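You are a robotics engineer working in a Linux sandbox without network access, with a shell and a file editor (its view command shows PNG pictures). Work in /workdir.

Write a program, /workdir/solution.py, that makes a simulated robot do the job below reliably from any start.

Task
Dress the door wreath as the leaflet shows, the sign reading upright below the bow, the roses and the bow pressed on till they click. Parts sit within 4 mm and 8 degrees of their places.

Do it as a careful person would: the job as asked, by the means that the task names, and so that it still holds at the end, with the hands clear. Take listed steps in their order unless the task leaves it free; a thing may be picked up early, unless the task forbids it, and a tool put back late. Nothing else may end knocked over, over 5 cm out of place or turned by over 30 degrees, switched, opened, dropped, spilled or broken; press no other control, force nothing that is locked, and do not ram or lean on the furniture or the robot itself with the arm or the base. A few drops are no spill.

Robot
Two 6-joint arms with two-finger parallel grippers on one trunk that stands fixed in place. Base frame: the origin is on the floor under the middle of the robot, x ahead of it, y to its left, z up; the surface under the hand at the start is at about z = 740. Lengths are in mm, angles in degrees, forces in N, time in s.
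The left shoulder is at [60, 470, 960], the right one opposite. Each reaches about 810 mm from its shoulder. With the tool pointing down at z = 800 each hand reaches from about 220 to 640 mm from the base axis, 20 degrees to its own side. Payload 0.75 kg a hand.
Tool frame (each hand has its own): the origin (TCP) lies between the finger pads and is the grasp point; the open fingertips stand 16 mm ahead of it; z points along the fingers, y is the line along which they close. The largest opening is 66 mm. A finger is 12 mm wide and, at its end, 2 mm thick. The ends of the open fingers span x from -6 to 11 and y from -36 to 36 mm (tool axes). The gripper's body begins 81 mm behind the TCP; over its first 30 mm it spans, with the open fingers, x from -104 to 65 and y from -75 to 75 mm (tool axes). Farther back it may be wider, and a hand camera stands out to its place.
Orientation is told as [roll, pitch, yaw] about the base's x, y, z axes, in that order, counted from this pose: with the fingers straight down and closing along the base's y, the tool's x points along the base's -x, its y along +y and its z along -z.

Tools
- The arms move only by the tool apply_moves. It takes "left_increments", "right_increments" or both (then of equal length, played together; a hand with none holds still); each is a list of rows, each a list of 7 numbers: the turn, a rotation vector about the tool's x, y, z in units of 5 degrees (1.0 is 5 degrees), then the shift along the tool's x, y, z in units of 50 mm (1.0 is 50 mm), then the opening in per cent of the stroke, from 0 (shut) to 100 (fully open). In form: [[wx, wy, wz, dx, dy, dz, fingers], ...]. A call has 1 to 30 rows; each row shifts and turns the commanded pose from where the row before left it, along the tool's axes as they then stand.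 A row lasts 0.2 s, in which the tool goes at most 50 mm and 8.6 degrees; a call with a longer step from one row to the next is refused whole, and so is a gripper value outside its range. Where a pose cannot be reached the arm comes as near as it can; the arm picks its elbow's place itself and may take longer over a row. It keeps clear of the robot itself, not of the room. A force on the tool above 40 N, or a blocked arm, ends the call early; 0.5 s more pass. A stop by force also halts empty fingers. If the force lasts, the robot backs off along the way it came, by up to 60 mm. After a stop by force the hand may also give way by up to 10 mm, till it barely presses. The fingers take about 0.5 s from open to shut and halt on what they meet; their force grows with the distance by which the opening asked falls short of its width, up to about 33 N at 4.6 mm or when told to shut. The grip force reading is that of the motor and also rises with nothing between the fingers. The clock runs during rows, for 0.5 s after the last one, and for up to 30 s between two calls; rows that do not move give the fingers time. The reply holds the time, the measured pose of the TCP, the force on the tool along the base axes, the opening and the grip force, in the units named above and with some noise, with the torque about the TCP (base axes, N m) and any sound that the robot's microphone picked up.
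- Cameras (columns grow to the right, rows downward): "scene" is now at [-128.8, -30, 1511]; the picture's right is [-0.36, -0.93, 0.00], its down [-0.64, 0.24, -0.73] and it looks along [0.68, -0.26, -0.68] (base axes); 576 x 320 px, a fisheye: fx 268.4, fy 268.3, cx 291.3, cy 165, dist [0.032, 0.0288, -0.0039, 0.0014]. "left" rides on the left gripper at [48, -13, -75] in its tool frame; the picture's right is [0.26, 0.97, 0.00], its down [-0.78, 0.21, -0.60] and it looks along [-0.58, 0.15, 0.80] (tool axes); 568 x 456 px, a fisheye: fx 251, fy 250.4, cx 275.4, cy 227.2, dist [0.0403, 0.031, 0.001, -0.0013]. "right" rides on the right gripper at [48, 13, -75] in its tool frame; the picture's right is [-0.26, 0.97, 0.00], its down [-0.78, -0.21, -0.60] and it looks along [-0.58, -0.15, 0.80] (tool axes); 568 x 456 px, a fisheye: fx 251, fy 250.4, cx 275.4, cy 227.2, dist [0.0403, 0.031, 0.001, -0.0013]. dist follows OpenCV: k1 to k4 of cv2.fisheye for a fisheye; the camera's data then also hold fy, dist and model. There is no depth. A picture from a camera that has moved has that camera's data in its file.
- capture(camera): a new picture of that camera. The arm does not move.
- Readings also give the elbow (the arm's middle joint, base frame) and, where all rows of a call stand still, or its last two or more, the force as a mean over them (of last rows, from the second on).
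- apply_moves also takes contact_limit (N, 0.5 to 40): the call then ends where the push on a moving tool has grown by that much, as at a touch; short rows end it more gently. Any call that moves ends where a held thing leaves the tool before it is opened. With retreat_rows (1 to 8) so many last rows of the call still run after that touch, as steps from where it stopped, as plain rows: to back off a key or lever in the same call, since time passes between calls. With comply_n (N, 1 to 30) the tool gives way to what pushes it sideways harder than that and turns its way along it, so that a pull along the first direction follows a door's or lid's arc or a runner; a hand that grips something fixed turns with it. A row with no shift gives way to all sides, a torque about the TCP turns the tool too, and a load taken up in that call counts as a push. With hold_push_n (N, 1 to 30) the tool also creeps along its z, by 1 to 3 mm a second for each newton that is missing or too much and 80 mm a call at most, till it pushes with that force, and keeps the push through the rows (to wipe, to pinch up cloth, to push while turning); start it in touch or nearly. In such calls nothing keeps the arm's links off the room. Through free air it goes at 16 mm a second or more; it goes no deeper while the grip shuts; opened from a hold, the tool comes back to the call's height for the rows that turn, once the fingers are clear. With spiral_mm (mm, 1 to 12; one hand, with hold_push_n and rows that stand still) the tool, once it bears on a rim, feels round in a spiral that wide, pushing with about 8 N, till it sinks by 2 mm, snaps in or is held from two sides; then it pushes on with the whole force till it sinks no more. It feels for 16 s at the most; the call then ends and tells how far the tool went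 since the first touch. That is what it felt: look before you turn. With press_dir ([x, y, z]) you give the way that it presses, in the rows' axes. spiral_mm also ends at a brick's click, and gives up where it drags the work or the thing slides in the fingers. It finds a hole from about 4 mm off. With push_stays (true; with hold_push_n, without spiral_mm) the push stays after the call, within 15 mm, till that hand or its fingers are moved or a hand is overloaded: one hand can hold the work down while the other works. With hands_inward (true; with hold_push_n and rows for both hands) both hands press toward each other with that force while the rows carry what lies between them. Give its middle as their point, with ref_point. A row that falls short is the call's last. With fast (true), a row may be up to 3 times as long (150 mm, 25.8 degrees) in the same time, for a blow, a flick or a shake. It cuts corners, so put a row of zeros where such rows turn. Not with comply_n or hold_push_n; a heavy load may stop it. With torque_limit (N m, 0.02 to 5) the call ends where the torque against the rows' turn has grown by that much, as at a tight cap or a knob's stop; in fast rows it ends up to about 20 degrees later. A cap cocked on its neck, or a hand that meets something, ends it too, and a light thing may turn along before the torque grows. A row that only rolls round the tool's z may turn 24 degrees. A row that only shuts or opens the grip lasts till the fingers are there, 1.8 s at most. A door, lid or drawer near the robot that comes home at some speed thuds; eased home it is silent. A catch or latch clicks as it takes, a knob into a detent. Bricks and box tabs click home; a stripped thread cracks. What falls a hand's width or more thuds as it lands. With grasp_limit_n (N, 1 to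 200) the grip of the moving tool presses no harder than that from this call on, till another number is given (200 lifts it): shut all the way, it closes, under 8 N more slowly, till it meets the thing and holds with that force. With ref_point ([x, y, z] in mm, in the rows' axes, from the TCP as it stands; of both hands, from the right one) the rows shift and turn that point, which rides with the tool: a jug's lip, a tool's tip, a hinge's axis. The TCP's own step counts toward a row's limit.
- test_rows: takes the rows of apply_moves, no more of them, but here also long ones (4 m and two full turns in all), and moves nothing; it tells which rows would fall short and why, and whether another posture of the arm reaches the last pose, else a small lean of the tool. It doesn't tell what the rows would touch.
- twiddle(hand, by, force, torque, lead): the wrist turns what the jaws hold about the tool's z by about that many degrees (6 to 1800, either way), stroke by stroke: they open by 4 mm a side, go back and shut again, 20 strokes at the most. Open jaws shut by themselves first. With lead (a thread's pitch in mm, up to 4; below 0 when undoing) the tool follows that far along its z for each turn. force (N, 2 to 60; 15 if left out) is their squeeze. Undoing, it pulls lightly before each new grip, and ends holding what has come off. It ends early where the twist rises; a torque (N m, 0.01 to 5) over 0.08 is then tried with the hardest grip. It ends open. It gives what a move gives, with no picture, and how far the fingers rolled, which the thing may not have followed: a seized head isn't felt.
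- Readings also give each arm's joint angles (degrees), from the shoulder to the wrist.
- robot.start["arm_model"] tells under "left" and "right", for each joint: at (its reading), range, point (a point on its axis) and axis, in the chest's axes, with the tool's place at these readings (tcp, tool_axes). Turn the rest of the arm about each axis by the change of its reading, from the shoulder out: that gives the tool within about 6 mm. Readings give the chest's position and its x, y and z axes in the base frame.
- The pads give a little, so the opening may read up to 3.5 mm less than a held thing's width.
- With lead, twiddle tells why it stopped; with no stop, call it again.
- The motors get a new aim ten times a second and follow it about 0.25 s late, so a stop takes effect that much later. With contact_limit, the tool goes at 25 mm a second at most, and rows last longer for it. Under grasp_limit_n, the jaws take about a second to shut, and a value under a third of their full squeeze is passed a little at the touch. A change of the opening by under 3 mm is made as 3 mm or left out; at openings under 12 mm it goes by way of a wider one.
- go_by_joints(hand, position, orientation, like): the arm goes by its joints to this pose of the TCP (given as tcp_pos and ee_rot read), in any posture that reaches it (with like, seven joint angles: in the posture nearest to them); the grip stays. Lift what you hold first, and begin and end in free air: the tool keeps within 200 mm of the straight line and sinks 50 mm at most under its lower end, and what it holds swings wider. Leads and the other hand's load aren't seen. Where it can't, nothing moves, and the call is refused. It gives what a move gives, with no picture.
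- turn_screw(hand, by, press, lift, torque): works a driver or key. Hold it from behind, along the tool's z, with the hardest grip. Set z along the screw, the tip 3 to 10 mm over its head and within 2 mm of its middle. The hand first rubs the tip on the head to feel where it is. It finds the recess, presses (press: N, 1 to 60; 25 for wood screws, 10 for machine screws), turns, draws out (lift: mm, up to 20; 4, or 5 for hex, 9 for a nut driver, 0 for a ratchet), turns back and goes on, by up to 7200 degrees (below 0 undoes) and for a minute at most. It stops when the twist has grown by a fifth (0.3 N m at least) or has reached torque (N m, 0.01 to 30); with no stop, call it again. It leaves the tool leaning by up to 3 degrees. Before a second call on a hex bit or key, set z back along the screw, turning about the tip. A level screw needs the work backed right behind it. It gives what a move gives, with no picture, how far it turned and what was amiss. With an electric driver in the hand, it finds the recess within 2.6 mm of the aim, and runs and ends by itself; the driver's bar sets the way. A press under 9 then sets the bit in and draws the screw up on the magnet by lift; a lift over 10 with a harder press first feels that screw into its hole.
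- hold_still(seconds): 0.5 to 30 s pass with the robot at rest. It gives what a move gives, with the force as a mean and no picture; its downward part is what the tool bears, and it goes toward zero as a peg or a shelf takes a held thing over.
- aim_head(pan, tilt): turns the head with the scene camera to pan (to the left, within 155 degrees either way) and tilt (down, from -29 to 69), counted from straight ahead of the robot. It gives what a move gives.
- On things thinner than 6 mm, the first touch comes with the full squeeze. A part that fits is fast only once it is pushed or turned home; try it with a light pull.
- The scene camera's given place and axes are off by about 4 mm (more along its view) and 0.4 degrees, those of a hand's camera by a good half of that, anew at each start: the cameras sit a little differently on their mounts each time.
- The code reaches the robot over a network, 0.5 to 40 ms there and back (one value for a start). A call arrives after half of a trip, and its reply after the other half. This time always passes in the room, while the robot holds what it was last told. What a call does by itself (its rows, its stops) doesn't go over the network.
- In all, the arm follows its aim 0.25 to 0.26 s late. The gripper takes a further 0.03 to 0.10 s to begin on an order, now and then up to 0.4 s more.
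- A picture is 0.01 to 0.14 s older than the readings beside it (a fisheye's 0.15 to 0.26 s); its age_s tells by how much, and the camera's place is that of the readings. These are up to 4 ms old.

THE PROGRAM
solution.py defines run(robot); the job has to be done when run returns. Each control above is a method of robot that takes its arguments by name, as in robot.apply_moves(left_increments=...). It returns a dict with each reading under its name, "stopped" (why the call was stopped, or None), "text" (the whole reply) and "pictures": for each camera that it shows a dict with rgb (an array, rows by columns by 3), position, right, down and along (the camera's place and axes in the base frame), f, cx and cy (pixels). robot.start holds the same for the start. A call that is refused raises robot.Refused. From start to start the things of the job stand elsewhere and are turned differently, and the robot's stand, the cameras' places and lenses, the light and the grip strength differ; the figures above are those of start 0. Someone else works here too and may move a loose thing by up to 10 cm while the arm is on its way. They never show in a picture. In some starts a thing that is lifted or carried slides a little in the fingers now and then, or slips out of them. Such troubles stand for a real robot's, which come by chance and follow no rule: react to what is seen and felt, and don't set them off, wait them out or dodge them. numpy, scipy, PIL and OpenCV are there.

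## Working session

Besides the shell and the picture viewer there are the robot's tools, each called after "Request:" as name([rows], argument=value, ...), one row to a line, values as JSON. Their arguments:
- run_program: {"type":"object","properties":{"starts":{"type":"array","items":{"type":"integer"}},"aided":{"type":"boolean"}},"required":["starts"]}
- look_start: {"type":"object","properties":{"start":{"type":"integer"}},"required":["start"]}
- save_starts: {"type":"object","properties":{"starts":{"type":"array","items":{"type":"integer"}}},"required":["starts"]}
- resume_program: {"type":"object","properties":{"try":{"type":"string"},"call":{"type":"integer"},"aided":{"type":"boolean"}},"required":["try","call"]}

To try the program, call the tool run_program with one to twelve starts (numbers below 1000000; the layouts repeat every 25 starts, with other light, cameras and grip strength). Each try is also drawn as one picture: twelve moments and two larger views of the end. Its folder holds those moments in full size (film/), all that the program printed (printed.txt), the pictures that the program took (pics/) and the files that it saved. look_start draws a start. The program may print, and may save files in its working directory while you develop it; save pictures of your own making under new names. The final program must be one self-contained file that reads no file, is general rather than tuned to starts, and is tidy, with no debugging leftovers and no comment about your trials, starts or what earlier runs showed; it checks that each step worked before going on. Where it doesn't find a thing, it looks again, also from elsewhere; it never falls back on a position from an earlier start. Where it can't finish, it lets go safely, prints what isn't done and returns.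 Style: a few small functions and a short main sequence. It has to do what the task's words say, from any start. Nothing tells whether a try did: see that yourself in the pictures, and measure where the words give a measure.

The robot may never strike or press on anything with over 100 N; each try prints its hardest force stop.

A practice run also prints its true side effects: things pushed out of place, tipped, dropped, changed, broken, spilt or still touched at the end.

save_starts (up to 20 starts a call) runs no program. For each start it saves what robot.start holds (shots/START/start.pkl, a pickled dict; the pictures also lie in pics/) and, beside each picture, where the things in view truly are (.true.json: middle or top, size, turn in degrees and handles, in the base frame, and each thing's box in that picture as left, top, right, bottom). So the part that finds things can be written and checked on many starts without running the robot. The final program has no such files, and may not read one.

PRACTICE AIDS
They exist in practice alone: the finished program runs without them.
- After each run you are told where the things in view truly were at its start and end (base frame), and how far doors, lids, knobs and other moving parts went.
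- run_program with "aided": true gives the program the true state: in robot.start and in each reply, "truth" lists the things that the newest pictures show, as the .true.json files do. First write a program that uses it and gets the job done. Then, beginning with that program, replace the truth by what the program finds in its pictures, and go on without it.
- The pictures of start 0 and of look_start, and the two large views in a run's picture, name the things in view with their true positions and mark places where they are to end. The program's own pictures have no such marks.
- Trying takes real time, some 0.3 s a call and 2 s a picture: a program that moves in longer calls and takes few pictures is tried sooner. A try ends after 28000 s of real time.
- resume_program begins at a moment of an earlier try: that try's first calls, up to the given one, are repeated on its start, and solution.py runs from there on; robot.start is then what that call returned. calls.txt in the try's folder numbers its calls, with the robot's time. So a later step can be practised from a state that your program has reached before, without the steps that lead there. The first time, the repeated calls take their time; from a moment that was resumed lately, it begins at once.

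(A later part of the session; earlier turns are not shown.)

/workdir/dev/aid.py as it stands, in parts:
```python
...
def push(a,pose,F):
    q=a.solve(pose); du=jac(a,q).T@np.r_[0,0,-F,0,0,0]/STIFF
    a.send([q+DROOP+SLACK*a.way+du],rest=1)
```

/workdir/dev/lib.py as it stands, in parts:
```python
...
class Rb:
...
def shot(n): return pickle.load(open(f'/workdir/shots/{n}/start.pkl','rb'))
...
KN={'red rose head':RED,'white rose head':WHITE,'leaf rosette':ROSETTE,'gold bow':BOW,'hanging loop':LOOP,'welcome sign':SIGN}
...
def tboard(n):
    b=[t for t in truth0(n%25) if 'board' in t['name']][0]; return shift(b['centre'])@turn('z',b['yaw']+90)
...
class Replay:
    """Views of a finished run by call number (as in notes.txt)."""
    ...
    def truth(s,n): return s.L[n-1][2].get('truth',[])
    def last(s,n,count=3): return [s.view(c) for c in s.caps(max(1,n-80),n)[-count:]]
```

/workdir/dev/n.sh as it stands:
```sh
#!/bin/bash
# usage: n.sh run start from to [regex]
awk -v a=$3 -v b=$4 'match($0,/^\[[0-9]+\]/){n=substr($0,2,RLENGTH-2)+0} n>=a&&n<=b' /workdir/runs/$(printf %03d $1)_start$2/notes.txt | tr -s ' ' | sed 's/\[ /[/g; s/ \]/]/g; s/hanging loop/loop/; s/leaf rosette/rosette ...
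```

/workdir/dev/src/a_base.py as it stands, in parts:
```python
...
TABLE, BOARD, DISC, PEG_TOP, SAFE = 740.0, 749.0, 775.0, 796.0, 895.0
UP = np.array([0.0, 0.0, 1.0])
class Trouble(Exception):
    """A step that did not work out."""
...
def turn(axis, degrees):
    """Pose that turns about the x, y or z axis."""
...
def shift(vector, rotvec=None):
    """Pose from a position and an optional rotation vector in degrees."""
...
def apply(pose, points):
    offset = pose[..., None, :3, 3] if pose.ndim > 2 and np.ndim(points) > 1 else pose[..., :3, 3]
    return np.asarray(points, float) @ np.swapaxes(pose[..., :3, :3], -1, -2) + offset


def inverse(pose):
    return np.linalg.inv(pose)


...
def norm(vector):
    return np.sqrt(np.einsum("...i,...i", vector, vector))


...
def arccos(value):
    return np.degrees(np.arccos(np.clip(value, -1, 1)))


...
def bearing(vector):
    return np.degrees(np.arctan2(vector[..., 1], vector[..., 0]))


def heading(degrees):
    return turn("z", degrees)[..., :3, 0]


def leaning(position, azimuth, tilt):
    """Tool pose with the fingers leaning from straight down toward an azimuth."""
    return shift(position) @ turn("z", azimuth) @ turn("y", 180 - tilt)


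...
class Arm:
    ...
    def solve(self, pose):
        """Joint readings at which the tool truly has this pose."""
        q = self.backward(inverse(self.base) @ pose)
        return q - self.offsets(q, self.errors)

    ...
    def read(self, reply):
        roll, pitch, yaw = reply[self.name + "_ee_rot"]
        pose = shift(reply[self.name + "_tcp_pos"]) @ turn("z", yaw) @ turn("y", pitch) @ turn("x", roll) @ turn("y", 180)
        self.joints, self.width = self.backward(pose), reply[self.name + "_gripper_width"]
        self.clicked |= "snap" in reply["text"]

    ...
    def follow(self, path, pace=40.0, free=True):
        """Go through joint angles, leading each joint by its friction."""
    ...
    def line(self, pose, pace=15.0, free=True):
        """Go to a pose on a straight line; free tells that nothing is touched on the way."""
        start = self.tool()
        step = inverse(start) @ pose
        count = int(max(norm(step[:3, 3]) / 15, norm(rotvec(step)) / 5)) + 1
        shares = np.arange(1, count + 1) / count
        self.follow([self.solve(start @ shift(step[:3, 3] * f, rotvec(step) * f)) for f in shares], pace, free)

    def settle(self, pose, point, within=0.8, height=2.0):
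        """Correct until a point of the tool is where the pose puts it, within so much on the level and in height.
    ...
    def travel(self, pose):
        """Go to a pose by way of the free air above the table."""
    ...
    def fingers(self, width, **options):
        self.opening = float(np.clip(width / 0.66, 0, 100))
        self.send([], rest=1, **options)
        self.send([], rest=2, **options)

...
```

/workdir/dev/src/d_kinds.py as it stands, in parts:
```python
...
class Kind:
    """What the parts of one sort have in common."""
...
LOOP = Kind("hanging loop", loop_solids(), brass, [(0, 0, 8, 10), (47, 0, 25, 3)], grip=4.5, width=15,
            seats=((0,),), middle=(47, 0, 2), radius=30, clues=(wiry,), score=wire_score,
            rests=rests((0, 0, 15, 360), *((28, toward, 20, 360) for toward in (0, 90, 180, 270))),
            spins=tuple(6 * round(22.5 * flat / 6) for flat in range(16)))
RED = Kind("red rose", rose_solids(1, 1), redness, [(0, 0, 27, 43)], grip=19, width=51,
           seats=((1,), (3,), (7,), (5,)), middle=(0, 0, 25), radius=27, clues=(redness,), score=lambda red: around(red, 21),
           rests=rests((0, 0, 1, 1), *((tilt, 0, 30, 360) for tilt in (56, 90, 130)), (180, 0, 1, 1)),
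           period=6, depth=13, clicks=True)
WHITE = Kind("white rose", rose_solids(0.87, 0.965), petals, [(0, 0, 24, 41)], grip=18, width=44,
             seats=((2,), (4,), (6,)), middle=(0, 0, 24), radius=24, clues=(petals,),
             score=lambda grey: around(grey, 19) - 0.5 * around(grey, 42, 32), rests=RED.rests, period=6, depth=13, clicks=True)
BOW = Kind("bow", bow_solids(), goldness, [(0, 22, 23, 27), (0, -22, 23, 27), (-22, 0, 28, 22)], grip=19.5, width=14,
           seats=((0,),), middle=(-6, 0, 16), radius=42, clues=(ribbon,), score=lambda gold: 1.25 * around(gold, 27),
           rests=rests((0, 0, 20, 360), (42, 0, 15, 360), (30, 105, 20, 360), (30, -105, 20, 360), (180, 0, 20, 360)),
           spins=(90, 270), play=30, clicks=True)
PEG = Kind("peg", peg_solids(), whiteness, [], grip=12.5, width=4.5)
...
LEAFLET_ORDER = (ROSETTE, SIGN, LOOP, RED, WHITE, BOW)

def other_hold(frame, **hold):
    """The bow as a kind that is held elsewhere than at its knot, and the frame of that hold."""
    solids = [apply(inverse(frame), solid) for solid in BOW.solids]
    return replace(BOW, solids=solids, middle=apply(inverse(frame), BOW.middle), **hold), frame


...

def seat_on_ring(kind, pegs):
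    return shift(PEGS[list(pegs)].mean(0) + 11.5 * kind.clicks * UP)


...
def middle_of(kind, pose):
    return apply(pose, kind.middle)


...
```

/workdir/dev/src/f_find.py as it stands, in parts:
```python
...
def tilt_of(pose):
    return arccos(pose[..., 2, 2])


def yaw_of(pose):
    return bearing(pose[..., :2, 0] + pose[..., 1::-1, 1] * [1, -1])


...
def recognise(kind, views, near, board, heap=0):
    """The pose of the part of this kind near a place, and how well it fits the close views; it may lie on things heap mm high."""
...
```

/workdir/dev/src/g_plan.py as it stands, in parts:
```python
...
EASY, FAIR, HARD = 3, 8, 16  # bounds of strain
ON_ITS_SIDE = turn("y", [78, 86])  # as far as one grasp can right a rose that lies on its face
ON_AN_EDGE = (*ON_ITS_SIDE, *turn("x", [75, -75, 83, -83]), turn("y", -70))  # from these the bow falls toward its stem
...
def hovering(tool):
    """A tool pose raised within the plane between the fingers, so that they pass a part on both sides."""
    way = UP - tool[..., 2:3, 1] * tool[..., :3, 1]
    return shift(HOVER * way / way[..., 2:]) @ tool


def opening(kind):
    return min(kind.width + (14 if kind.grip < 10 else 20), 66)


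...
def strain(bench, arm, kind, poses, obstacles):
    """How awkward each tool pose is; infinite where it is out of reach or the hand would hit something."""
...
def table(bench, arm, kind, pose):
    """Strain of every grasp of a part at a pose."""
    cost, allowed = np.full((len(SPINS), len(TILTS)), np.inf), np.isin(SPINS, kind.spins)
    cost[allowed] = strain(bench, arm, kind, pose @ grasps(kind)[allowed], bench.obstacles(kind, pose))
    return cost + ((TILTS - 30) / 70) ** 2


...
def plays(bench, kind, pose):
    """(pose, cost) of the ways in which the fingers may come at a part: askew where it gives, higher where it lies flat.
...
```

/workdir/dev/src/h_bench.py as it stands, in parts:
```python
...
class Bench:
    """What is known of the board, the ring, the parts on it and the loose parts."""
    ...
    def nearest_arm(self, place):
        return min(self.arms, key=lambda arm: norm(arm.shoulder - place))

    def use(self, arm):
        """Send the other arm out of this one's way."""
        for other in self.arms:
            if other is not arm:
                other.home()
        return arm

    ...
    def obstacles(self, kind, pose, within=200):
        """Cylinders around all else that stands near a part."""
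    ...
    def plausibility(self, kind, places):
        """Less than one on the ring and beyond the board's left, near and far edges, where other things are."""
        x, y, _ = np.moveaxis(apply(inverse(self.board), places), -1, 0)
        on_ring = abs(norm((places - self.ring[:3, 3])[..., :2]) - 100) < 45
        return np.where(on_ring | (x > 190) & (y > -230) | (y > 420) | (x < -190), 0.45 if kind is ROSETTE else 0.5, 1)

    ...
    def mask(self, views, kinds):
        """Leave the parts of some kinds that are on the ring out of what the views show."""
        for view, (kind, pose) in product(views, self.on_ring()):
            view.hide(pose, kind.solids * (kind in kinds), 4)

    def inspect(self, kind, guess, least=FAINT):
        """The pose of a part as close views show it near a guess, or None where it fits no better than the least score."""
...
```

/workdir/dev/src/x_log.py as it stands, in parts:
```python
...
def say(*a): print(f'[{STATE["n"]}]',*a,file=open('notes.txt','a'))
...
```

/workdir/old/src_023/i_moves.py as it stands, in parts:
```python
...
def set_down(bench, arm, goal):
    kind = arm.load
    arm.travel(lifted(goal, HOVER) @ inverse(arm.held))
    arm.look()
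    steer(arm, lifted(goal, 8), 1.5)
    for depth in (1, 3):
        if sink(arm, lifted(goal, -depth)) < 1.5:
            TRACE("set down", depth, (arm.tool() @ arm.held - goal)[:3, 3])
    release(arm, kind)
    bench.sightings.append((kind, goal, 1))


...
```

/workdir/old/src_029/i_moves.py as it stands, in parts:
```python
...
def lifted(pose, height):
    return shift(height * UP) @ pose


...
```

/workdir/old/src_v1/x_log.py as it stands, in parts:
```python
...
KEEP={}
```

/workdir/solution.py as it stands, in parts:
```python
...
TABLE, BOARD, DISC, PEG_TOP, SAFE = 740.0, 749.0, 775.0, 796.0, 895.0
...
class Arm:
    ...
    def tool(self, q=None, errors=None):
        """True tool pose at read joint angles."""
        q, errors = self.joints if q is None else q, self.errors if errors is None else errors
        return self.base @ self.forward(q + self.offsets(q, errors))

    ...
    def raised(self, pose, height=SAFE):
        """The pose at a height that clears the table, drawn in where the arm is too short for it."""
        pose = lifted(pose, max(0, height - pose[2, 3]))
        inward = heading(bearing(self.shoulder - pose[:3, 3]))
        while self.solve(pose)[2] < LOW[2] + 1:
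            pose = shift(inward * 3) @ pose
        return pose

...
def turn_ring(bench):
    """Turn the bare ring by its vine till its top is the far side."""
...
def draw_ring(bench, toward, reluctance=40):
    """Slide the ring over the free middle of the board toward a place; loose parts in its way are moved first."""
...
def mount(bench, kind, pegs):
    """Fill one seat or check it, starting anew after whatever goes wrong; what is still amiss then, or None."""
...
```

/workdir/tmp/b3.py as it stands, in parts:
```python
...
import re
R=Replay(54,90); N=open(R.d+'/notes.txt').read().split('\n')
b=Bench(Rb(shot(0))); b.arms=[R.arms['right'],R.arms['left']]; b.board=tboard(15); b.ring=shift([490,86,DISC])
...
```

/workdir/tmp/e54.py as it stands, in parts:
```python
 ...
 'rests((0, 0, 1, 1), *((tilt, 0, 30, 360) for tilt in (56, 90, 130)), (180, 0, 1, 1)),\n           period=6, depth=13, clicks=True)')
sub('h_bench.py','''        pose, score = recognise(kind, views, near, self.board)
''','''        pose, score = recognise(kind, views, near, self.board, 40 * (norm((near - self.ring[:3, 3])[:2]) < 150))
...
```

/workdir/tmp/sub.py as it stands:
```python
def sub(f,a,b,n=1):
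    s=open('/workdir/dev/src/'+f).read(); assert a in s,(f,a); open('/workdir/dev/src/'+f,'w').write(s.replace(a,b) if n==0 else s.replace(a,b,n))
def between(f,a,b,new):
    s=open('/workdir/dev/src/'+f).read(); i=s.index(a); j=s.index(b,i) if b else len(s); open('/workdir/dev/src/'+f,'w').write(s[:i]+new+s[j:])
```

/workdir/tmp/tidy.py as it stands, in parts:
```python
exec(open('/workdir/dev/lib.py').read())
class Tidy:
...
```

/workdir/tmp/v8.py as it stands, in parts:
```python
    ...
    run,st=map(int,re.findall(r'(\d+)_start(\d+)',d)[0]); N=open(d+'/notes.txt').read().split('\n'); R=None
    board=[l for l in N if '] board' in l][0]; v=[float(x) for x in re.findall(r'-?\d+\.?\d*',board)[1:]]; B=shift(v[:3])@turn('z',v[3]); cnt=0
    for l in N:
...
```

```bash
cd /workdir && echo == 90; W=170 dev/n.sh 56 90 896 1200 | head -50; echo == 147; W=170 dev/n.sh 56 147 1825 2100 | head -50; echo == 149;  W=170 dev/n.sh 56 149 1166 1400 | head -30
```

```text
== 90
[896] DROP red rose from [-0.7 -52.7 109.7] [([-53.0, -4.0, 3.0], 149), ([22.0, -239.0, -4.0], 0), ([147.0, -435.0, -12.0], 0), ([-83.0, -227.0, -5.0], 0)]
[896] TROUBLE dropped the red rose
[903] reach red rose (1,) right [2.883824877772149, 0.2129390309601815]
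[922] ring 0.51 [429.1 51.6 774.5] 1.5 [0.7 0.6 -0.9] ringerr [1.1 6.6] 0.5 #122
[922] note right [('red', 463, -179, 0.98), ('red', 592, -374, 0.97), ('red', 358, -176, 0.95), ('red', 376, 43, 0.6), ('bow', 745, -227, 0.88), ('whi', 403, -365, 0.89),
[937] inspect red rose 0.1 [395.2 -47 803.5] 0 2 parterr [19.2 -93 60.5] T 149 yaw 1 #125
[953] inspect red rose 0.66 [460.2 -180.8 750.2] 0 2 parterr [4.2 6.2 1.2] T 0 yaw 1 #128
[964] ring 0.53 [428.5 51 775.5] 1.3 [-0.5 -0.6 1] ringerr [0.5 6] 0.3 #129
[964] check rosette 0.51 [-0.9 0.1 0.4] 0.5 -0.1 ringerr [0.5 6] 0.3 parterr [-0.1 5.1 0.2] T 0 yaw 0 #132
[964] plan red rose 1 right 4.2
[970] last look red rose 0.53 [-0.5 -1.4 0.5] parterr [3.7 4.9 1.6] T 0 yaw 1 #133
[976] grab red rose 50.8 [2 -0.2 0.2] [17.6 43.4 93.9 61.1 59.5 -124.1]
[979] in_hand red rose 0.44 [-0.5 0.7 -0.9] [-0.5 0 0.7] #134
[979] goal 0 2.8
[983] in_hand red rose 0.51 [-0.4 0.7 -1] [-0.5 0 0.6] #135
[983] ring 0.47 [428.3 50.4 775.3] 1.7 [-0.2 -0.5 -0.2] ringerr [0.3 5.4] 0.7 #136
[987] in_hand red rose 0.53 [-0.4 0.7 -1] [-0.5 0 0.6] #137
[987] ring 0.47 [428 51.6 775] 1.0 [-0.3 1.1 -0.2] ringerr [0 6.6] 0.0 #138
[991] hover [0.1 0.1 14.3] [53 62 44 -0 24 1] TRUE [0.5 1.1 13.5] tilt 1 yaw -1
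[992] sink 8.23
[993] >> [] stopped in row 3 (right hand): it sank and bears again, or is held from two sides; the commanded pose is now the measured one
[993] seek False [2 3.4 1.4]
[994] press 13 False [2 2.3 1.1]
[995] >> ['heard: snap'] None
[995] press 18 True [2.3 2.1 0.2]
[1001] reach red rose (3,) left [0.6158682096914962, 0.28551552867323776]
[1021] ring 0.53 [431.7 53.2 774] 1.4 [3.7 1.7 -1] ringerr [1.7 5.2] 0.4 #139
[1021] note left [('red', 379, 61, 0.63)]
[1035] inspect red rose 0.47 [389.7 53.1 797.7] 147 179 parterr [12.7 6.1 54.7] T 147 yaw -2 #142
[1050] ring 0.47 [431.1 54.6 775.1] 1.3 [-0.6 1.4 1.1] ringerr [1.1 6.6] 0.3 #143
[1050] check rosette 0.5 [-1.3 -0.8 -0] 0.2 -2.8 ringerr [1.1 6.6] 0.3 parterr [0.1 6.2 0.4] T 0 yaw 1 #146
[1050] plan red rose 1 None inf
[1050] plan red rose 73 None inf
[1050] plan red rose 145 None inf
[1050] plan daring red rose 145 left 22.1
[1057] last look red rose 0.45 [0.6 -0.5 0.2] parterr [13.3 5.6 54.9] T 147 yaw -2 #147
[1058] settle 0 [2 -3.6 4]
[1059] settle 1 [2.1 -3.6 3.9]
[1060] settle 2 [2.5 -3.2 3.3]
[1061] ease 3 [2.1 -2.4 3.3] [8.7 -12.8 14.5]
[1062] TROUBLE something is in the way of the left hand
[1069] reach red rose (3,) right [0.6497481836123236, 0.2630753484804514]
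[1089] ring 0.49 [430.1 56 774.3] 1.8 [-1 1.3 -0.8] ringerr [1.1 6] 0.8 #148
[1089] note right [('red', 592, -374, 0.97), ('red', 358, -176, 0.95), ('red', 529, 178, 0.79), ('bow', 745, -227, 0.85), ('whi', 403, -365, 0.9), ('whi', 454, -101, 0.84
[1103] inspect red rose 0.69 [355.5 -171.8 749.4] 0 -5 parterr [4.5 6.2 0.4] T 0 yaw 0 #151
[1117] ring 0.43 [429.7 54.5 775] 1.7 [-0.4 -1.5 0.7] ringerr [0.7 4.5] 0.7 #152
[1117] check rosette 0.49 [-0.6 0.7 -3.3] 0.8 8.1 ringerr [0.7 4.5] 0.7 parterr [0.1 5.5 -2.3] T 0 yaw 0 #155
[1117] take hold leaf [0 0 0] left 3 2.69
[1123] ring 0.53 [430.7 55.3 774.5] 1.1 [1.1 0.8 -0.5] ringerr [1.7 5.3] 0.1 #156
[1129] grab leaf 23.3 [0.4 0.9 -2.3] [49.7 27.4 107.2 -2.3 37.7 4.2]
== 147
[1825] DROP white rose from [40.1 35.3 109.8] [([-159.0, -215.0, -20.0], 61), ([49.0, -12.0, -6.0], 180), ([-37.0, -424.0, -19.0], 0)]
[1825] TROUBLE dropped the white rose
[1832] reach white rose (2,) right [0.9885815560647582, 0.3263640465268926]
[1850] ring 0.6 [420.1 6.8 774.7] 8.9 [0.1 0.4 -0.8] ringerr [-0.9 4.8] 0.9 #250
[1850] note right [('han', 602, -19, 0.93), ('bow', 566, -40, 0.48), ('whi', 446, -412, 0.87), ('whi', 464, -1, 0.55), ('whi', 683, 125, 0.51)]
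[1865] inspect white rose 0.28 [473.8 -0.6 786.2] 102 106 parterr [3.8 -2.6 37.2] T 180 yaw 0 #253
[1877] inspect white rose 0.24 [718.8 134.6 748.1] 0 1 parterr [248.8 132.6 -0.9] T 180 yaw -3 #256
[1892] inspect white rose 0.5 [452.3 -413.3 742.5] 0 1 parterr [3.3 4.7 2.5] T 0 yaw 1 #259
[1892] plan white rose 1 right 1.9
[1899] last look white rose 0.47 [-1 0.8 0.3] parterr [2.3 5.5 2.8] T 0 yaw 1 #260
[1905] grab white rose 44.8 [-0.1 1.4 1] [24 34.1 106.1 -40.4 58.3 130.2]
[1908] in_hand white rose 0.33 [0.2 -0.3 0.2] [0.4 0 -0.3] #261
[1908] goal 0 0.9
[1912] in_hand white rose 0.35 [0.3 -0.1 -0] [0 0.1 0.1] #262
[1912] ring 0.55 [419.7 6.1 774.3] 8.7 [-0.4 -0.7 -0.3] ringerr [-1.3 4.1] 0.7 #263
[1917] in_hand white rose 0.33 [0.3 -0.1 -0.1] [0 0.1 0] #264
[1917] ring 0.55 [419.7 5.9 774.5] 8.8 [0 -0.2 0.2] ringerr [-1.3 3.9] 0.8 #265
[1920] hover [-0.1 -0.3 16] [60 51 59 -5 35 2] TRUE [-1.1 -1 16.5] tilt 1 yaw 1
[1921] sink 3.48
[1921] seek False [0 -0.5 3.5]
[1922] press 13 False [0.1 -1.2 0.3]
[1923] press 18 False [0.1 -1.7 0.2]
[1924] >> ['heard: snap'] None
[1924] press 23 True [-0.1 -1.7 -0.7]
[1930] reach white rose (4,) right [0.44331279964101583, 0.4403150616170679]
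[1949] ring 0.59 [419.2 5.1 775.4] 9.4 [-0.5 -0.8 0.9] ringerr [-0.8 4.1] 0.4 #266
[1949] note right [('han', 599, -19, 1.11), ('bow', 563, -40, 0.49), ('whi', 461, -1, 0.58), ('whi', 797, -238, 0.53)]
[1963] inspect white rose 0.46 [469.5 5.2 790] 179 -77 parterr [-0.5 3.2 41] T 180 yaw 3 #269
[1963] plan white rose 1 None inf
[1963] plan white rose 73 None inf
[1963] plan white rose 145 None inf
[1963] plan daring white rose 145 None inf
[1963] plan daring white rose 145 right 18.9
[1970] last look white rose 0.54 [0.8 -2.1 0.3] parterr [0.3 1 41.3] T 180 yaw -1 #270
[1974] settle 0 [8.5 2.5 20.8]
[1974] ease 0 [8.5 2.5 20.8] [8.5 2.5 20.8]
[1975] TROUBLE something is in the way of the right hand
[1982] reach white rose (4,) right [0.4353648272761091, 0.4306814622117298]
[2000] ring 0.61 [419.8 6.9 775] 9.9 [0.6 1.8 -0.5] ringerr [-2.2 4.9] 0.9 #271
[2000] note right [('han', 599, -19, 0.9), ('bow', 473, 2, 0.48), ('whi', 683, 125, 0.51), ('whi', 677, -325, 0.49)]
[2014] inspect white rose 0.24 [692.1 -304.2 733.7] 0 9 parterr [222.1 -306.2 -15.3] T 180 yaw -1 #274
[2027] inspect white rose 0.26 [721.7 131.2 746] 0 4 parterr [251.7 129.2 -3] T 180 yaw 0 #277
[2046] ring 0.58 [420 6.7 774.9] 9.9 [0.2 -0.2 -0] ringerr [-2 4.7] 0.9 #278
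[2046] note right [('han', 599, -19, 1.07), ('bow', 563, -40, 0.54), ('whi', 464, -1, 0.63), ('whi', 683, 125, 0.62)]
[2065] ring 0.56 [420.4 5.6 774.3] 9.7 [0.4 -1.1 -0.7] ringerr [-1.6 3.6] 0.7 #279
[2065] note left [('han', 599, -22, 1.21), ('bow', 566, 2, 0.56), ('whi', 461, 14, 0.61)]
[2079] inspect white rose 0.48 [469.6 5.3 789.8] 177 -73 parterr [-0.4 3.3 40.8] T 180 yaw 1 #282
[2079] plan white rose 1 None inf
[2079] plan white rose 73 None inf
[2079] plan white rose 145 None inf
== 149
[1166] DROP white rose from [-43.3 -43.5 114.1] [([-41.0, 21.0, -6.0], 180), ([91.0, -197.0, -5.0], 0), ([72.0, -352.0, -4.0], 0)]
[1166] TROUBLE dropped the white rose
[1172] reach white rose (2,) right [2.063325327483967, 0.25993776169185734]
[1191] ring 0.56 [423.9 28.7 775.1] -1.2 [-0.2 0.1 0.2] ringerr [-1.1 -1.3] -0.2 #172
[1191] note right [('bow', 645, -381, 0.81), ('whi', 510, -168, 0.87), ('whi', 492, -324, 0.86), ('whi', 681, -150, 0.62)]
[1205] inspect white rose 0.28 [366.6 24.6 818] 101 2 parterr [-16.4 -25.4 69] T 180 yaw 3 #175
[1218] inspect white rose 0.33 [717.4 -160.3 747.7] 0 1 parterr [206.4 9.7 -1.3] T 0 yaw 0 #178
[1232] inspect white rose 0.59 [486.2 -327.1 747.3] 0 -4 parterr [-3.8 -2.1 -1.7] T 0 yaw -3 #181
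[1232] plan white rose 1 right 3.1
[1239] last look white rose 0.4 [-1.9 -0.2 0.3] parterr [-5.8 -2.3 -1.4] T 0 yaw -3 #182
[1243] grab white rose 45.0 [-0.2 0.6 0.2] [34.1 35.2 105.1 -55.3 48.6 121.5]
[1246] in_hand white rose 0.4 [0.9 0.2 -0.1] [-0.5 0.2 0.2] #183
[1246] goal 0 1.9
[1250] in_hand white rose 0.39 [0.9 0.2 -0.2] [-0.5 0.3 0.2] #184
[1250] ring 0.59 [425.7 29.4 775.6] -1.4 [1.8 0.7 0.5] ringerr [0.7 -0.6] -0.4 #185
[1255] in_hand white rose 0.37 [0.9 0.2 -0.1] [-0.6 0.2 0.3] #186
[1255] ring 0.57 [425.6 29 776.2] -1.2 [-0.2 -0.4 0.5] ringerr [0.6 -1] -0.2 #187
[1257] hover [0.2 0.4 13.8] [59 58 45 -6 37 10] TRUE [3.3 1 12.5] tilt 0 yaw 2
[1258] sink 4.13
[1258] seek False [-0.4 1.7 4.1]
[1259] press 13 False [-1 0.8 1]
[1260] >> ['heard: snap'] None
[1260] press 18 True [-2 0.1 0]
[1266] reach white rose (4,) right [0.3752268236839219, 0.42726901680077783]
[1285] ring 0.53 [423.6 28.2 775.1] -1.4 [-2 -0.8 -1.1] ringerr [-1.4 -1.8] 0.6 #188
[1285] note right [('bow', 645, -381, 0.84), ('whi', 510, -168, 0.84), ('whi', 681, -153, 0.6)]
[1299] inspect white rose 0.59 [507.9 -171.6 748.5] 0 5 parterr [-3.1 -1.6 -0.5] T 0 yaw -2 #191
[1299] plan white rose 1 right 0.7
[1306] last look white rose 0.55 [-0.1 -0.5 -0.1] parterr [-3.2 -2.1 -0.6] T 0 yaw -2 #192
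[1311] grab white rose 45.0 [-0.4 0 -0.9] [33.6 41.4 82.5 -0.4 40.7 4.8]
```

```bash
cd /workdir && grep -n "STEM" dev/src/*.py && sed -n '/^def spin_bow/,/^def take_hold/p' dev/src/i_moves.py && sed -n '/^def deliver/,/^def seen_at_seat/p' dev/src/j_main.py
```

```text
dev/src/d_kinds.py:118:STEM, STEM_FRAME = other_hold(shift(14 * UP) @ turn("x", 180), grip=6, width=13, spins=Kind.spins, play=0)
dev/src/i_moves.py:235:        return partial(move_aside, bench, STEM, pose, ON_AN_EDGE, frame=STEM_FRAME)
def spin_bow(bench, pose, angle):
    """Spin the bow on its stem by up to an angle: the shut fingers push a lobe or a tail, low down, as far as the arm reaches."""
    arm, tips = bench.use(bench.nearest_arm(pose[:3, 3])), np.array([5, 0, 16])
    sweeps = yaw_of(pose) + np.sign(angle) * np.add.outer((36, 131), np.linspace(0, abs(angle) + 13, 8))
    arc = min(apply(pose, 10 * UP) + 35 * heading(sweeps), key=lambda arc: norm(arc - arm.shoulder).mean())
    paths = leaning(arc, bearing(arc[0] - arm.shoulder), np.arange(20, 60, 5)[:, None]) @ shift(-tips)
    costs = np.maximum.accumulate(strain(bench, arm, PEG, paths, bench.obstacles(BOW, pose)), 1)
    easiest = np.minimum(costs, 2 * HARD).sum(1).argmin()
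    path = paths[easiest][costs[easiest] < np.inf]
    TRACE("spin", angle, costs[easiest], easiest)
    if len(path) < 3:
        raise Trouble("the bow is out of reach")
    arm.fingers(0)
    arm.travel(hovering(path[0]))
    arm.settle(hovering(path[0]), tips, 1.5, 4)
    arm.line(path[0], 10, free=False)
    arm.settle(path[0], tips, 2, 2)
    arm.follow(arm.solve(path[1:]), 5, free=False)
    arm.line(path[-1] @ shift([0, 0, -45]), 10)
    arm.fingers(opening(BOW))
    return pose


def preparation(bench, pose):
    """The step that makes the bow's knot easier to get at, or None where it is best taken as it lies."""
    if tilt_of(pose) > 100:
        return partial(move_aside, bench, STEM, pose, ON_AN_EDGE, frame=STEM_FRAME)
    arm, foot = bench.nearest_arm(pose[:3, 3]), shift(pose[:3, 3])
    takings = {kind: min(table(bench, arm, kind, aim).min() + extra for aim, extra in plays(bench, kind, pose @ frame))
               for kind, frame in {BOW: np.eye(4), **LOBES}.items()}
    steps = [(takings[BOW], None)] + [(takings[lobe] + FAIR, partial(move_by_lobe, bench, lobe, pose)) for lobe in LOBES]
    for angle in (-75, -60, -45, -30, 30, 45, 60, 75):
        spun = table(bench, arm, BOW, foot @ turn("z", angle) @ inverse(foot) @ pose).min()
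        steps.append((spun + (EASY if tilt_of(pose) < 10 else HARD), partial(spin_bow, bench, pose, angle)))
    TRACE("within grasp", np.array([step[0] for step in steps]))
    return min(steps, key=lambda step: step[0])[1]


def within_grasp(bench, pose):
    """The bow's pose once a hand can get at its knot: it may have to be turned over, spun round or moved by a lobe first."""
    for _ in range(3):
        step = pose is not None and preparation(bench, pose)
        if not step:
            break
        pose = bench.inspect(BOW, step())
    return pose


def take_hold(bench, holds, motion=np.eye(4)):
def deliver(bench, kind, pegs, pose):
    """Take a part to its seat, by way of resting places where one grasp does not do.

    A part creeps round on its peg till another is on it, so it is set straight each time just before."""
    beneath = {BOW: LOOP, RED: ROSETTE}.get(kind)
    for _ in range(4):
        pose = within_grasp(bench, pose) if kind is BOW else pose
        if pose is None or beneath and mount(bench, beneath, pegs) and (beneath, pegs) not in bench.placed:
            break
        seat = bench.seat(kind, pegs)
        attitudes = (np.eye(4), pose) if tilt_of(pose) < 100 else ON_ITS_SIDE
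        goal_lists = chain([[(seat, 0)]], (stopovers(bench, kind, attitude, pose, seat) for attitude in attitudes))
        arm, index, goal, like = carry(bench, kind, pose, goal_lists)
        if index == 0:
            thread(bench, arm, pegs, like)
            bench.placed.append((kind, pegs))
            return release(arm, kind)
        set_down(bench, arm, goal @ like)
        pose = bench.inspect(kind, goal @ like)
    raise Trouble(f"the {kind.name} did not get to its peg")


def seen_at_seat(bench, kind, pegs):
```

```bash
cd /workdir && python3 - <<'E'
import sys; sys.path.insert(0,'tmp')
from sub import *
between('d_kinds.py','def other_hold','def seat_on_ring','''def other_hold(kind, frame, **hold):
    """A part as a kind that is held elsewhere than usual, and the frame of that hold."""
    solids = [apply(inverse(frame), solid) for solid in kind.solids]
    return replace(kind, solids=solids, middle=apply(inverse(frame), kind.middle), **hold), frame


STEMS = {kind: other_hold(kind, shift(length * UP) @ turn("x", 180), grip=grip, depth=0, width=13, spins=Kind.spins, play=0,
                          bulk=[(x, -y, radius, length - top) for x, y, radius, top in kind.bulk])
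         for kind, length, grip in ((RED, 10, 3), (WHITE, 10, 3), (BOW, 14, 6))}
LOBES = dict(other_hold(BOW, shift([0, 29 * side, 18.3]) @ turn("x", -90 * side) @ turn("z", 90), bulk=[(0, 0, 43, -58)],
                        grip=-5, depth=5, width=15) for side in (-1, 1))


''')
between('i_moves.py','def spin_bow','def take_hold','''def push(bench, kind, pose, points, depth=0):
    """Lead the shut finger tips through some points at a part, as far as the arm reaches; on the way they sink by a depth."""
    arm, tips = bench.use(bench.nearest_arm(pose[:3, 3])), np.array([5, 0, 16])
    paths = leaning(points, bearing(points[0] - arm.shoulder), np.arange(20, 60, 5)[:, None]) @ shift(-tips)
    costs = np.maximum.accumulate(strain(bench, arm, PEG, paths, bench.obstacles(kind, pose)), 1)
    easiest = np.minimum(costs, 2 * HARD).sum(1).argmin()
    path = paths[easiest][costs[easiest] < np.inf]
    TRACE("push", costs[easiest], easiest)
    if len(path) < 3:
        raise Trouble(f"the {kind.name} is out of reach")
    arm.fingers(0)
    arm.travel(hovering(path[0]))
    arm.settle(hovering(path[0]), tips, 1.5, 4)
    arm.line(path[0], 10, free=False)
    arm.settle(path[0], tips, 2, 2)
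    arm.follow(arm.solve(lifted(path[1:], -depth)), 5, free=False)
    arm.line(path[-1] @ shift([0, 0, -45]), 10)
    arm.fingers(opening(kind))


def spin_bow(bench, pose, angle):
    """Spin the bow on its stem by up to an angle by pushing a lobe or a tail, low down; where it went."""
    shoulder = bench.nearest_arm(pose[:3, 3]).shoulder
    sweeps = yaw_of(pose) + np.sign(angle) * np.add.outer((36, 131), np.linspace(0, abs(angle) + 13, 8))
    push(bench, BOW, pose, min(apply(pose, 10 * UP) + 35 * heading(sweeps), key=lambda arc: norm(arc - shoulder).mean()))
    return pose


def drag_loop(bench, pose):
    """Drag the loop out from under the ring's leaves, with the finger tips inside its wire; where it went."""
    start = np.array([*middle_of(LOOP, pose)[:2], BOARD + 2.5])
    way = heading(np.clip(bearing(start - bench.ring[:3, 3]), -100, 100))
    push(bench, LOOP, pose, start + np.outer(np.linspace(0, 56, 8), way), 3.5)
    return shift(38 * way) @ pose


def easiest_grasp(bench, kind, pose):
    """Strain of the easiest grasp of a part as it lies."""
    return min(table(bench, arm, kind, aim).min() + extra for arm in bench.arms for aim, extra in plays(bench, kind, pose))


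def bow_steps(bench, pose):
    """(strain, step) of the ways to make the bow's knot easier to get at."""
    arm, foot = bench.nearest_arm(pose[:3, 3]), shift(pose[:3, 3])
    steps = [(easiest_grasp(bench, lobe, pose @ frame) + FAIR, partial(move_by_lobe, bench, lobe, pose)) for lobe, frame in LOBES.items()]
    for angle in (-75, -60, -45, -30, 30, 45, 60, 75):
        spun = table(bench, arm, BOW, foot @ turn("z", angle) @ inverse(foot) @ pose).min()
        steps.append((spun + (EASY if tilt_of(pose) < 10 else HARD), partial(spin_bow, bench, pose, angle)))
    return steps


def preparation(bench, kind, pose):
    """The step that makes a part easier to get at, or None where it is best taken as it lies."""
    if kind in STEMS and tilt_of(pose) > 100:
        stem, frame = STEMS[kind]
        step = partial(move_aside, bench, stem, pose, ON_AN_EDGE if kind is BOW else (*ON_ITS_SIDE, pose), frame=frame)
        steps = [(-1 if kind is BOW else easiest_grasp(bench, stem, pose @ frame) + FAIR, step)]
    elif kind is BOW:
        steps = bow_steps(bench, pose)
    elif kind is LOOP and pose[2, 3] < BOARD + 8 and 100 < norm((pose - bench.ring)[:2, 3]) < 150:
        steps = [(HARD, partial(drag_loop, bench, pose))]
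    else:
        return None
    TRACE("within grasp", easiest_grasp(bench, kind, pose), np.array([step[0] for step in steps]))
    return min([(easiest_grasp(bench, kind, pose), None), *steps], key=lambda step: step[0])[1]


def within_grasp(bench, kind, pose):
    """A part's pose once a hand can get at it: it may have to be turned over, spun round or moved first."""
    for _ in range(3):
        step = pose is not None and preparation(bench, kind, pose)
        if not step:
            break
        pose = bench.inspect(kind, step())
    return pose


''')
sub('j_main.py','pose = within_grasp(bench, pose) if kind is BOW else pose','pose = within_grasp(bench, kind, pose)')
sub('h_bench.py','(x < -190)','(x < -210)')
E
cat > tmp/g2.py <<'E'
exec(open('/workdir/dev/lib.py').read())
ALL=[(k,p) for k in LEAFLET_ORDER for p in k.seats]
class Stop(Exception): pass
def pick(bench,arm,kind,pose,reach,grasp):
    t=pose@reach; print('   pick',arm.name,kind.width,'tilt',arccos(-t[2,2]).round(),t[:3,3]); arm.load=kind; arm.held=inverse(grasp)
def set_down(bench,arm,goal): print('   set down',goal[:3,3],tilt_of(goal).round()); arm.load=None
def TRACE(*a,**k):
    if a[0] in('within grasp','push') or a[0].startswith('plan'): print('  ',*a)
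for start,call,kind,ring,n in ((138,707,LOOP,(411,-15,.7),5),(147,1963,WHITE,(419.2,5.1,9.4),11),(90,1035,RED,(431,54,1.3),7),(126,None,WHITE,None,12),(115,None,LOOP,None,5),(147,None,LOOP,None,5)):
    R=Replay(56,start); txt=open(R.d+'/notes.txt').read().split('\n')
    import re
    drop=[i for i,l in enumerate(txt) if 'DROP '+kind.name in l][0]
    L=[(i,l) for i,l in enumerate(txt) if i>drop and 'inspect '+kind.name in l and (call is None or l.startswith(f'[{call}]'))]
    if start==126: L=[x for x in L if ' T 1' in x[1] and float(x[1].split()[4])>.33]
    i,l=L[0]; c=int(l[1:l.index(']')]); print(start,l[:140])
    rl=[x for x in txt[:i] if re.match(r'\[\d+\] ring ',x)][-1]; v=[float(x) for x in re.findall(r'-?\d+\.?\d*',rl)]
    b=Bench(Rb(shot(0))); b.arms=[R.arms['right'],R.arms['left']]; b.board=tboard(start); b.ring=shift([v[2],v[3],DISC])@turn('z',v[5]); b.placed=ALL[:n]
    near=np.array([float(x) for x in re.findall(r'-?\d+\.?\d*',l[l.index('[',3):])[:3]])
    V=R.last(c); b.mask(V,[kind]); t=[t for t in R.truth(c) if KN.get(t['name']) is kind]; t=min(t,key=lambda t:norm(np.array(t['centre'])-near))
    pose,s=recognise(kind,V,np.array(t['centre'],float)+(16*heading(t['yaw']+90) if kind is LOOP else 0),b.board,40*(kind is not LOOP)); print('  ',pose[:3,3],tilt_of(pose),s,norm((pose-b.ring)[:2,3]))
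    b.use=lambda a:a
    step=preparation(b,kind,pose)
    try:
        if step: step()
    except Exception as e: print('   exc',repr(e))
E
time python3 tmp/g2.py
```

```text
138 [707] inspect hanging loop 0.46 [535.5 -51.5 748.6] 3 0 parterr [-5.   3.1  0.6] T 1 yaw -1 #89
   [535.32 -51.41 748.21] 1.7062075468503919 0.4541254206673687 129.326141717449
   within grasp inf [16]
   push [4.67 5.86 8.39 8.39 8.39 8.39 8.39 9.9 ] 3
   exc AttributeError("'Rb' object has no attribute 'Refused'")
147 [1963] inspect white rose 0.46 [469.5   5.2 790. ] 179 -77 parterr [-0.5  3.2 41. ] T 180 yaw 3 #269
   [469.32   5.07 789.95] 179.02466150913796 0.46132296136083933 50.121137626915896
   within grasp inf [9.02]
   plan white rose 48 left 9.3
   plan white rose 96 left 8.0
   pick left 13 tilt 40.0 [471.57  15.39 795.08]
   set down [462.   245.97 770.28] 94.0
90 [1035] inspect red rose 0.47 [389.7  53.1 797.7] 147 179 parterr [12.7  6.1 54.7] T 147 yaw -2 #142
   [390.13  52.97 797.28] 146.04819213410332 0.46339229224732154 41.57218006406078
   within grasp inf [8.53]
   plan red rose 48 left 1.8
   pick left 13 tilt 26.0 [388.54  52.65 810.41]
   set down [415.71 350.34 770.05] 102.0
Traceback (most recent call last):
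  File "/workdir/tmp/g2.py", line 15, in <module>
    i,l=L[0]; c=int(l[1:l.index(']')]); print(start,l[:140])
        ~^^^
IndexError: list index out of range

real	1m3.394s
user	1m2.938s
sys	0m0.314s
```

```bash
cd /workdir && cat dev/mk.sh; cat > dev/drops2.py <<'E'


# ---- practice: let the loop go beside the ring, and a rose inside it
KEEP["limit"]=850
_approach=approach; _easiest=easiest_grasp; DROP={'done':set(),'force':set()}
def easiest_grasp(bench, kind, pose):
    cost=_easiest(bench,kind,pose)
    if kind in DROP['force'] and (kind is LOOP or tilt_of(pose)>100):
        say('FORCED',kind.name,cost); return np.inf
    return cost
_push=push
def push(*a):
    DROP['force'].discard(LOOP); return _push(*a)
def approach(bench, arm, local):
    k=arm.load
    if k in (LOOP,WHITE) and k not in DROP['done']:
        DROP['done'].add(k); DROP['force'].add(k)
        aim=arm.raised(bench.ring@local,SAFE-10)
        spot=apply(bench.ring,(121,-48,0) if k is LOOP else (35,0,0))
        aim[:2,3]=spot[:2]
        arm.travel(aim)
        arm.fingers(min(arm.width+12,66)); arm.fingers(0)
        bench.robot.hold_still(seconds=1); bench.robot.capture(camera='scene')
        c=[t for t in STATE['truth'] if KN.get(t['name']) is k]; p=arm.tool()[:3,3]
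        say('DROP',k.name,'from',apply(inverse(bench.ring),p),[(apply(inverse(bench.ring),np.array(t['centre'],float)).round().tolist(),t['tilt']) for t in c])
        raise Trouble(f"dropped the {k.name}")
    return _approach(bench,arm,local)
def dress(bench, amiss):
    turn_ring(bench); draw_ring(bench, (330, 0))
    for kind,pegs in ((LOOP,(0,)),(WHITE,(4,))):
        amiss[kind, pegs] = mount(bench, kind, pegs)
        say('RESULT',kind.name,pegs,amiss[kind,pegs])
E
dev/mk.sh dev/drops2.py && python3 -m py_compile solution.py && tail -3 solution.py
```

```text
#!/bin/bash
cd /workdir; cat dev/src/[a-w]_*.py dev/src/x_log.py "$@" > solution.py; python3 -m py_compile solution.py
    for kind,pegs in ((LOOP,(0,)),(WHITE,(4,))):
        amiss[kind, pegs] = mount(bench, kind, pegs)
        say('RESULT',kind.name,pegs,amiss[kind,pegs])
```

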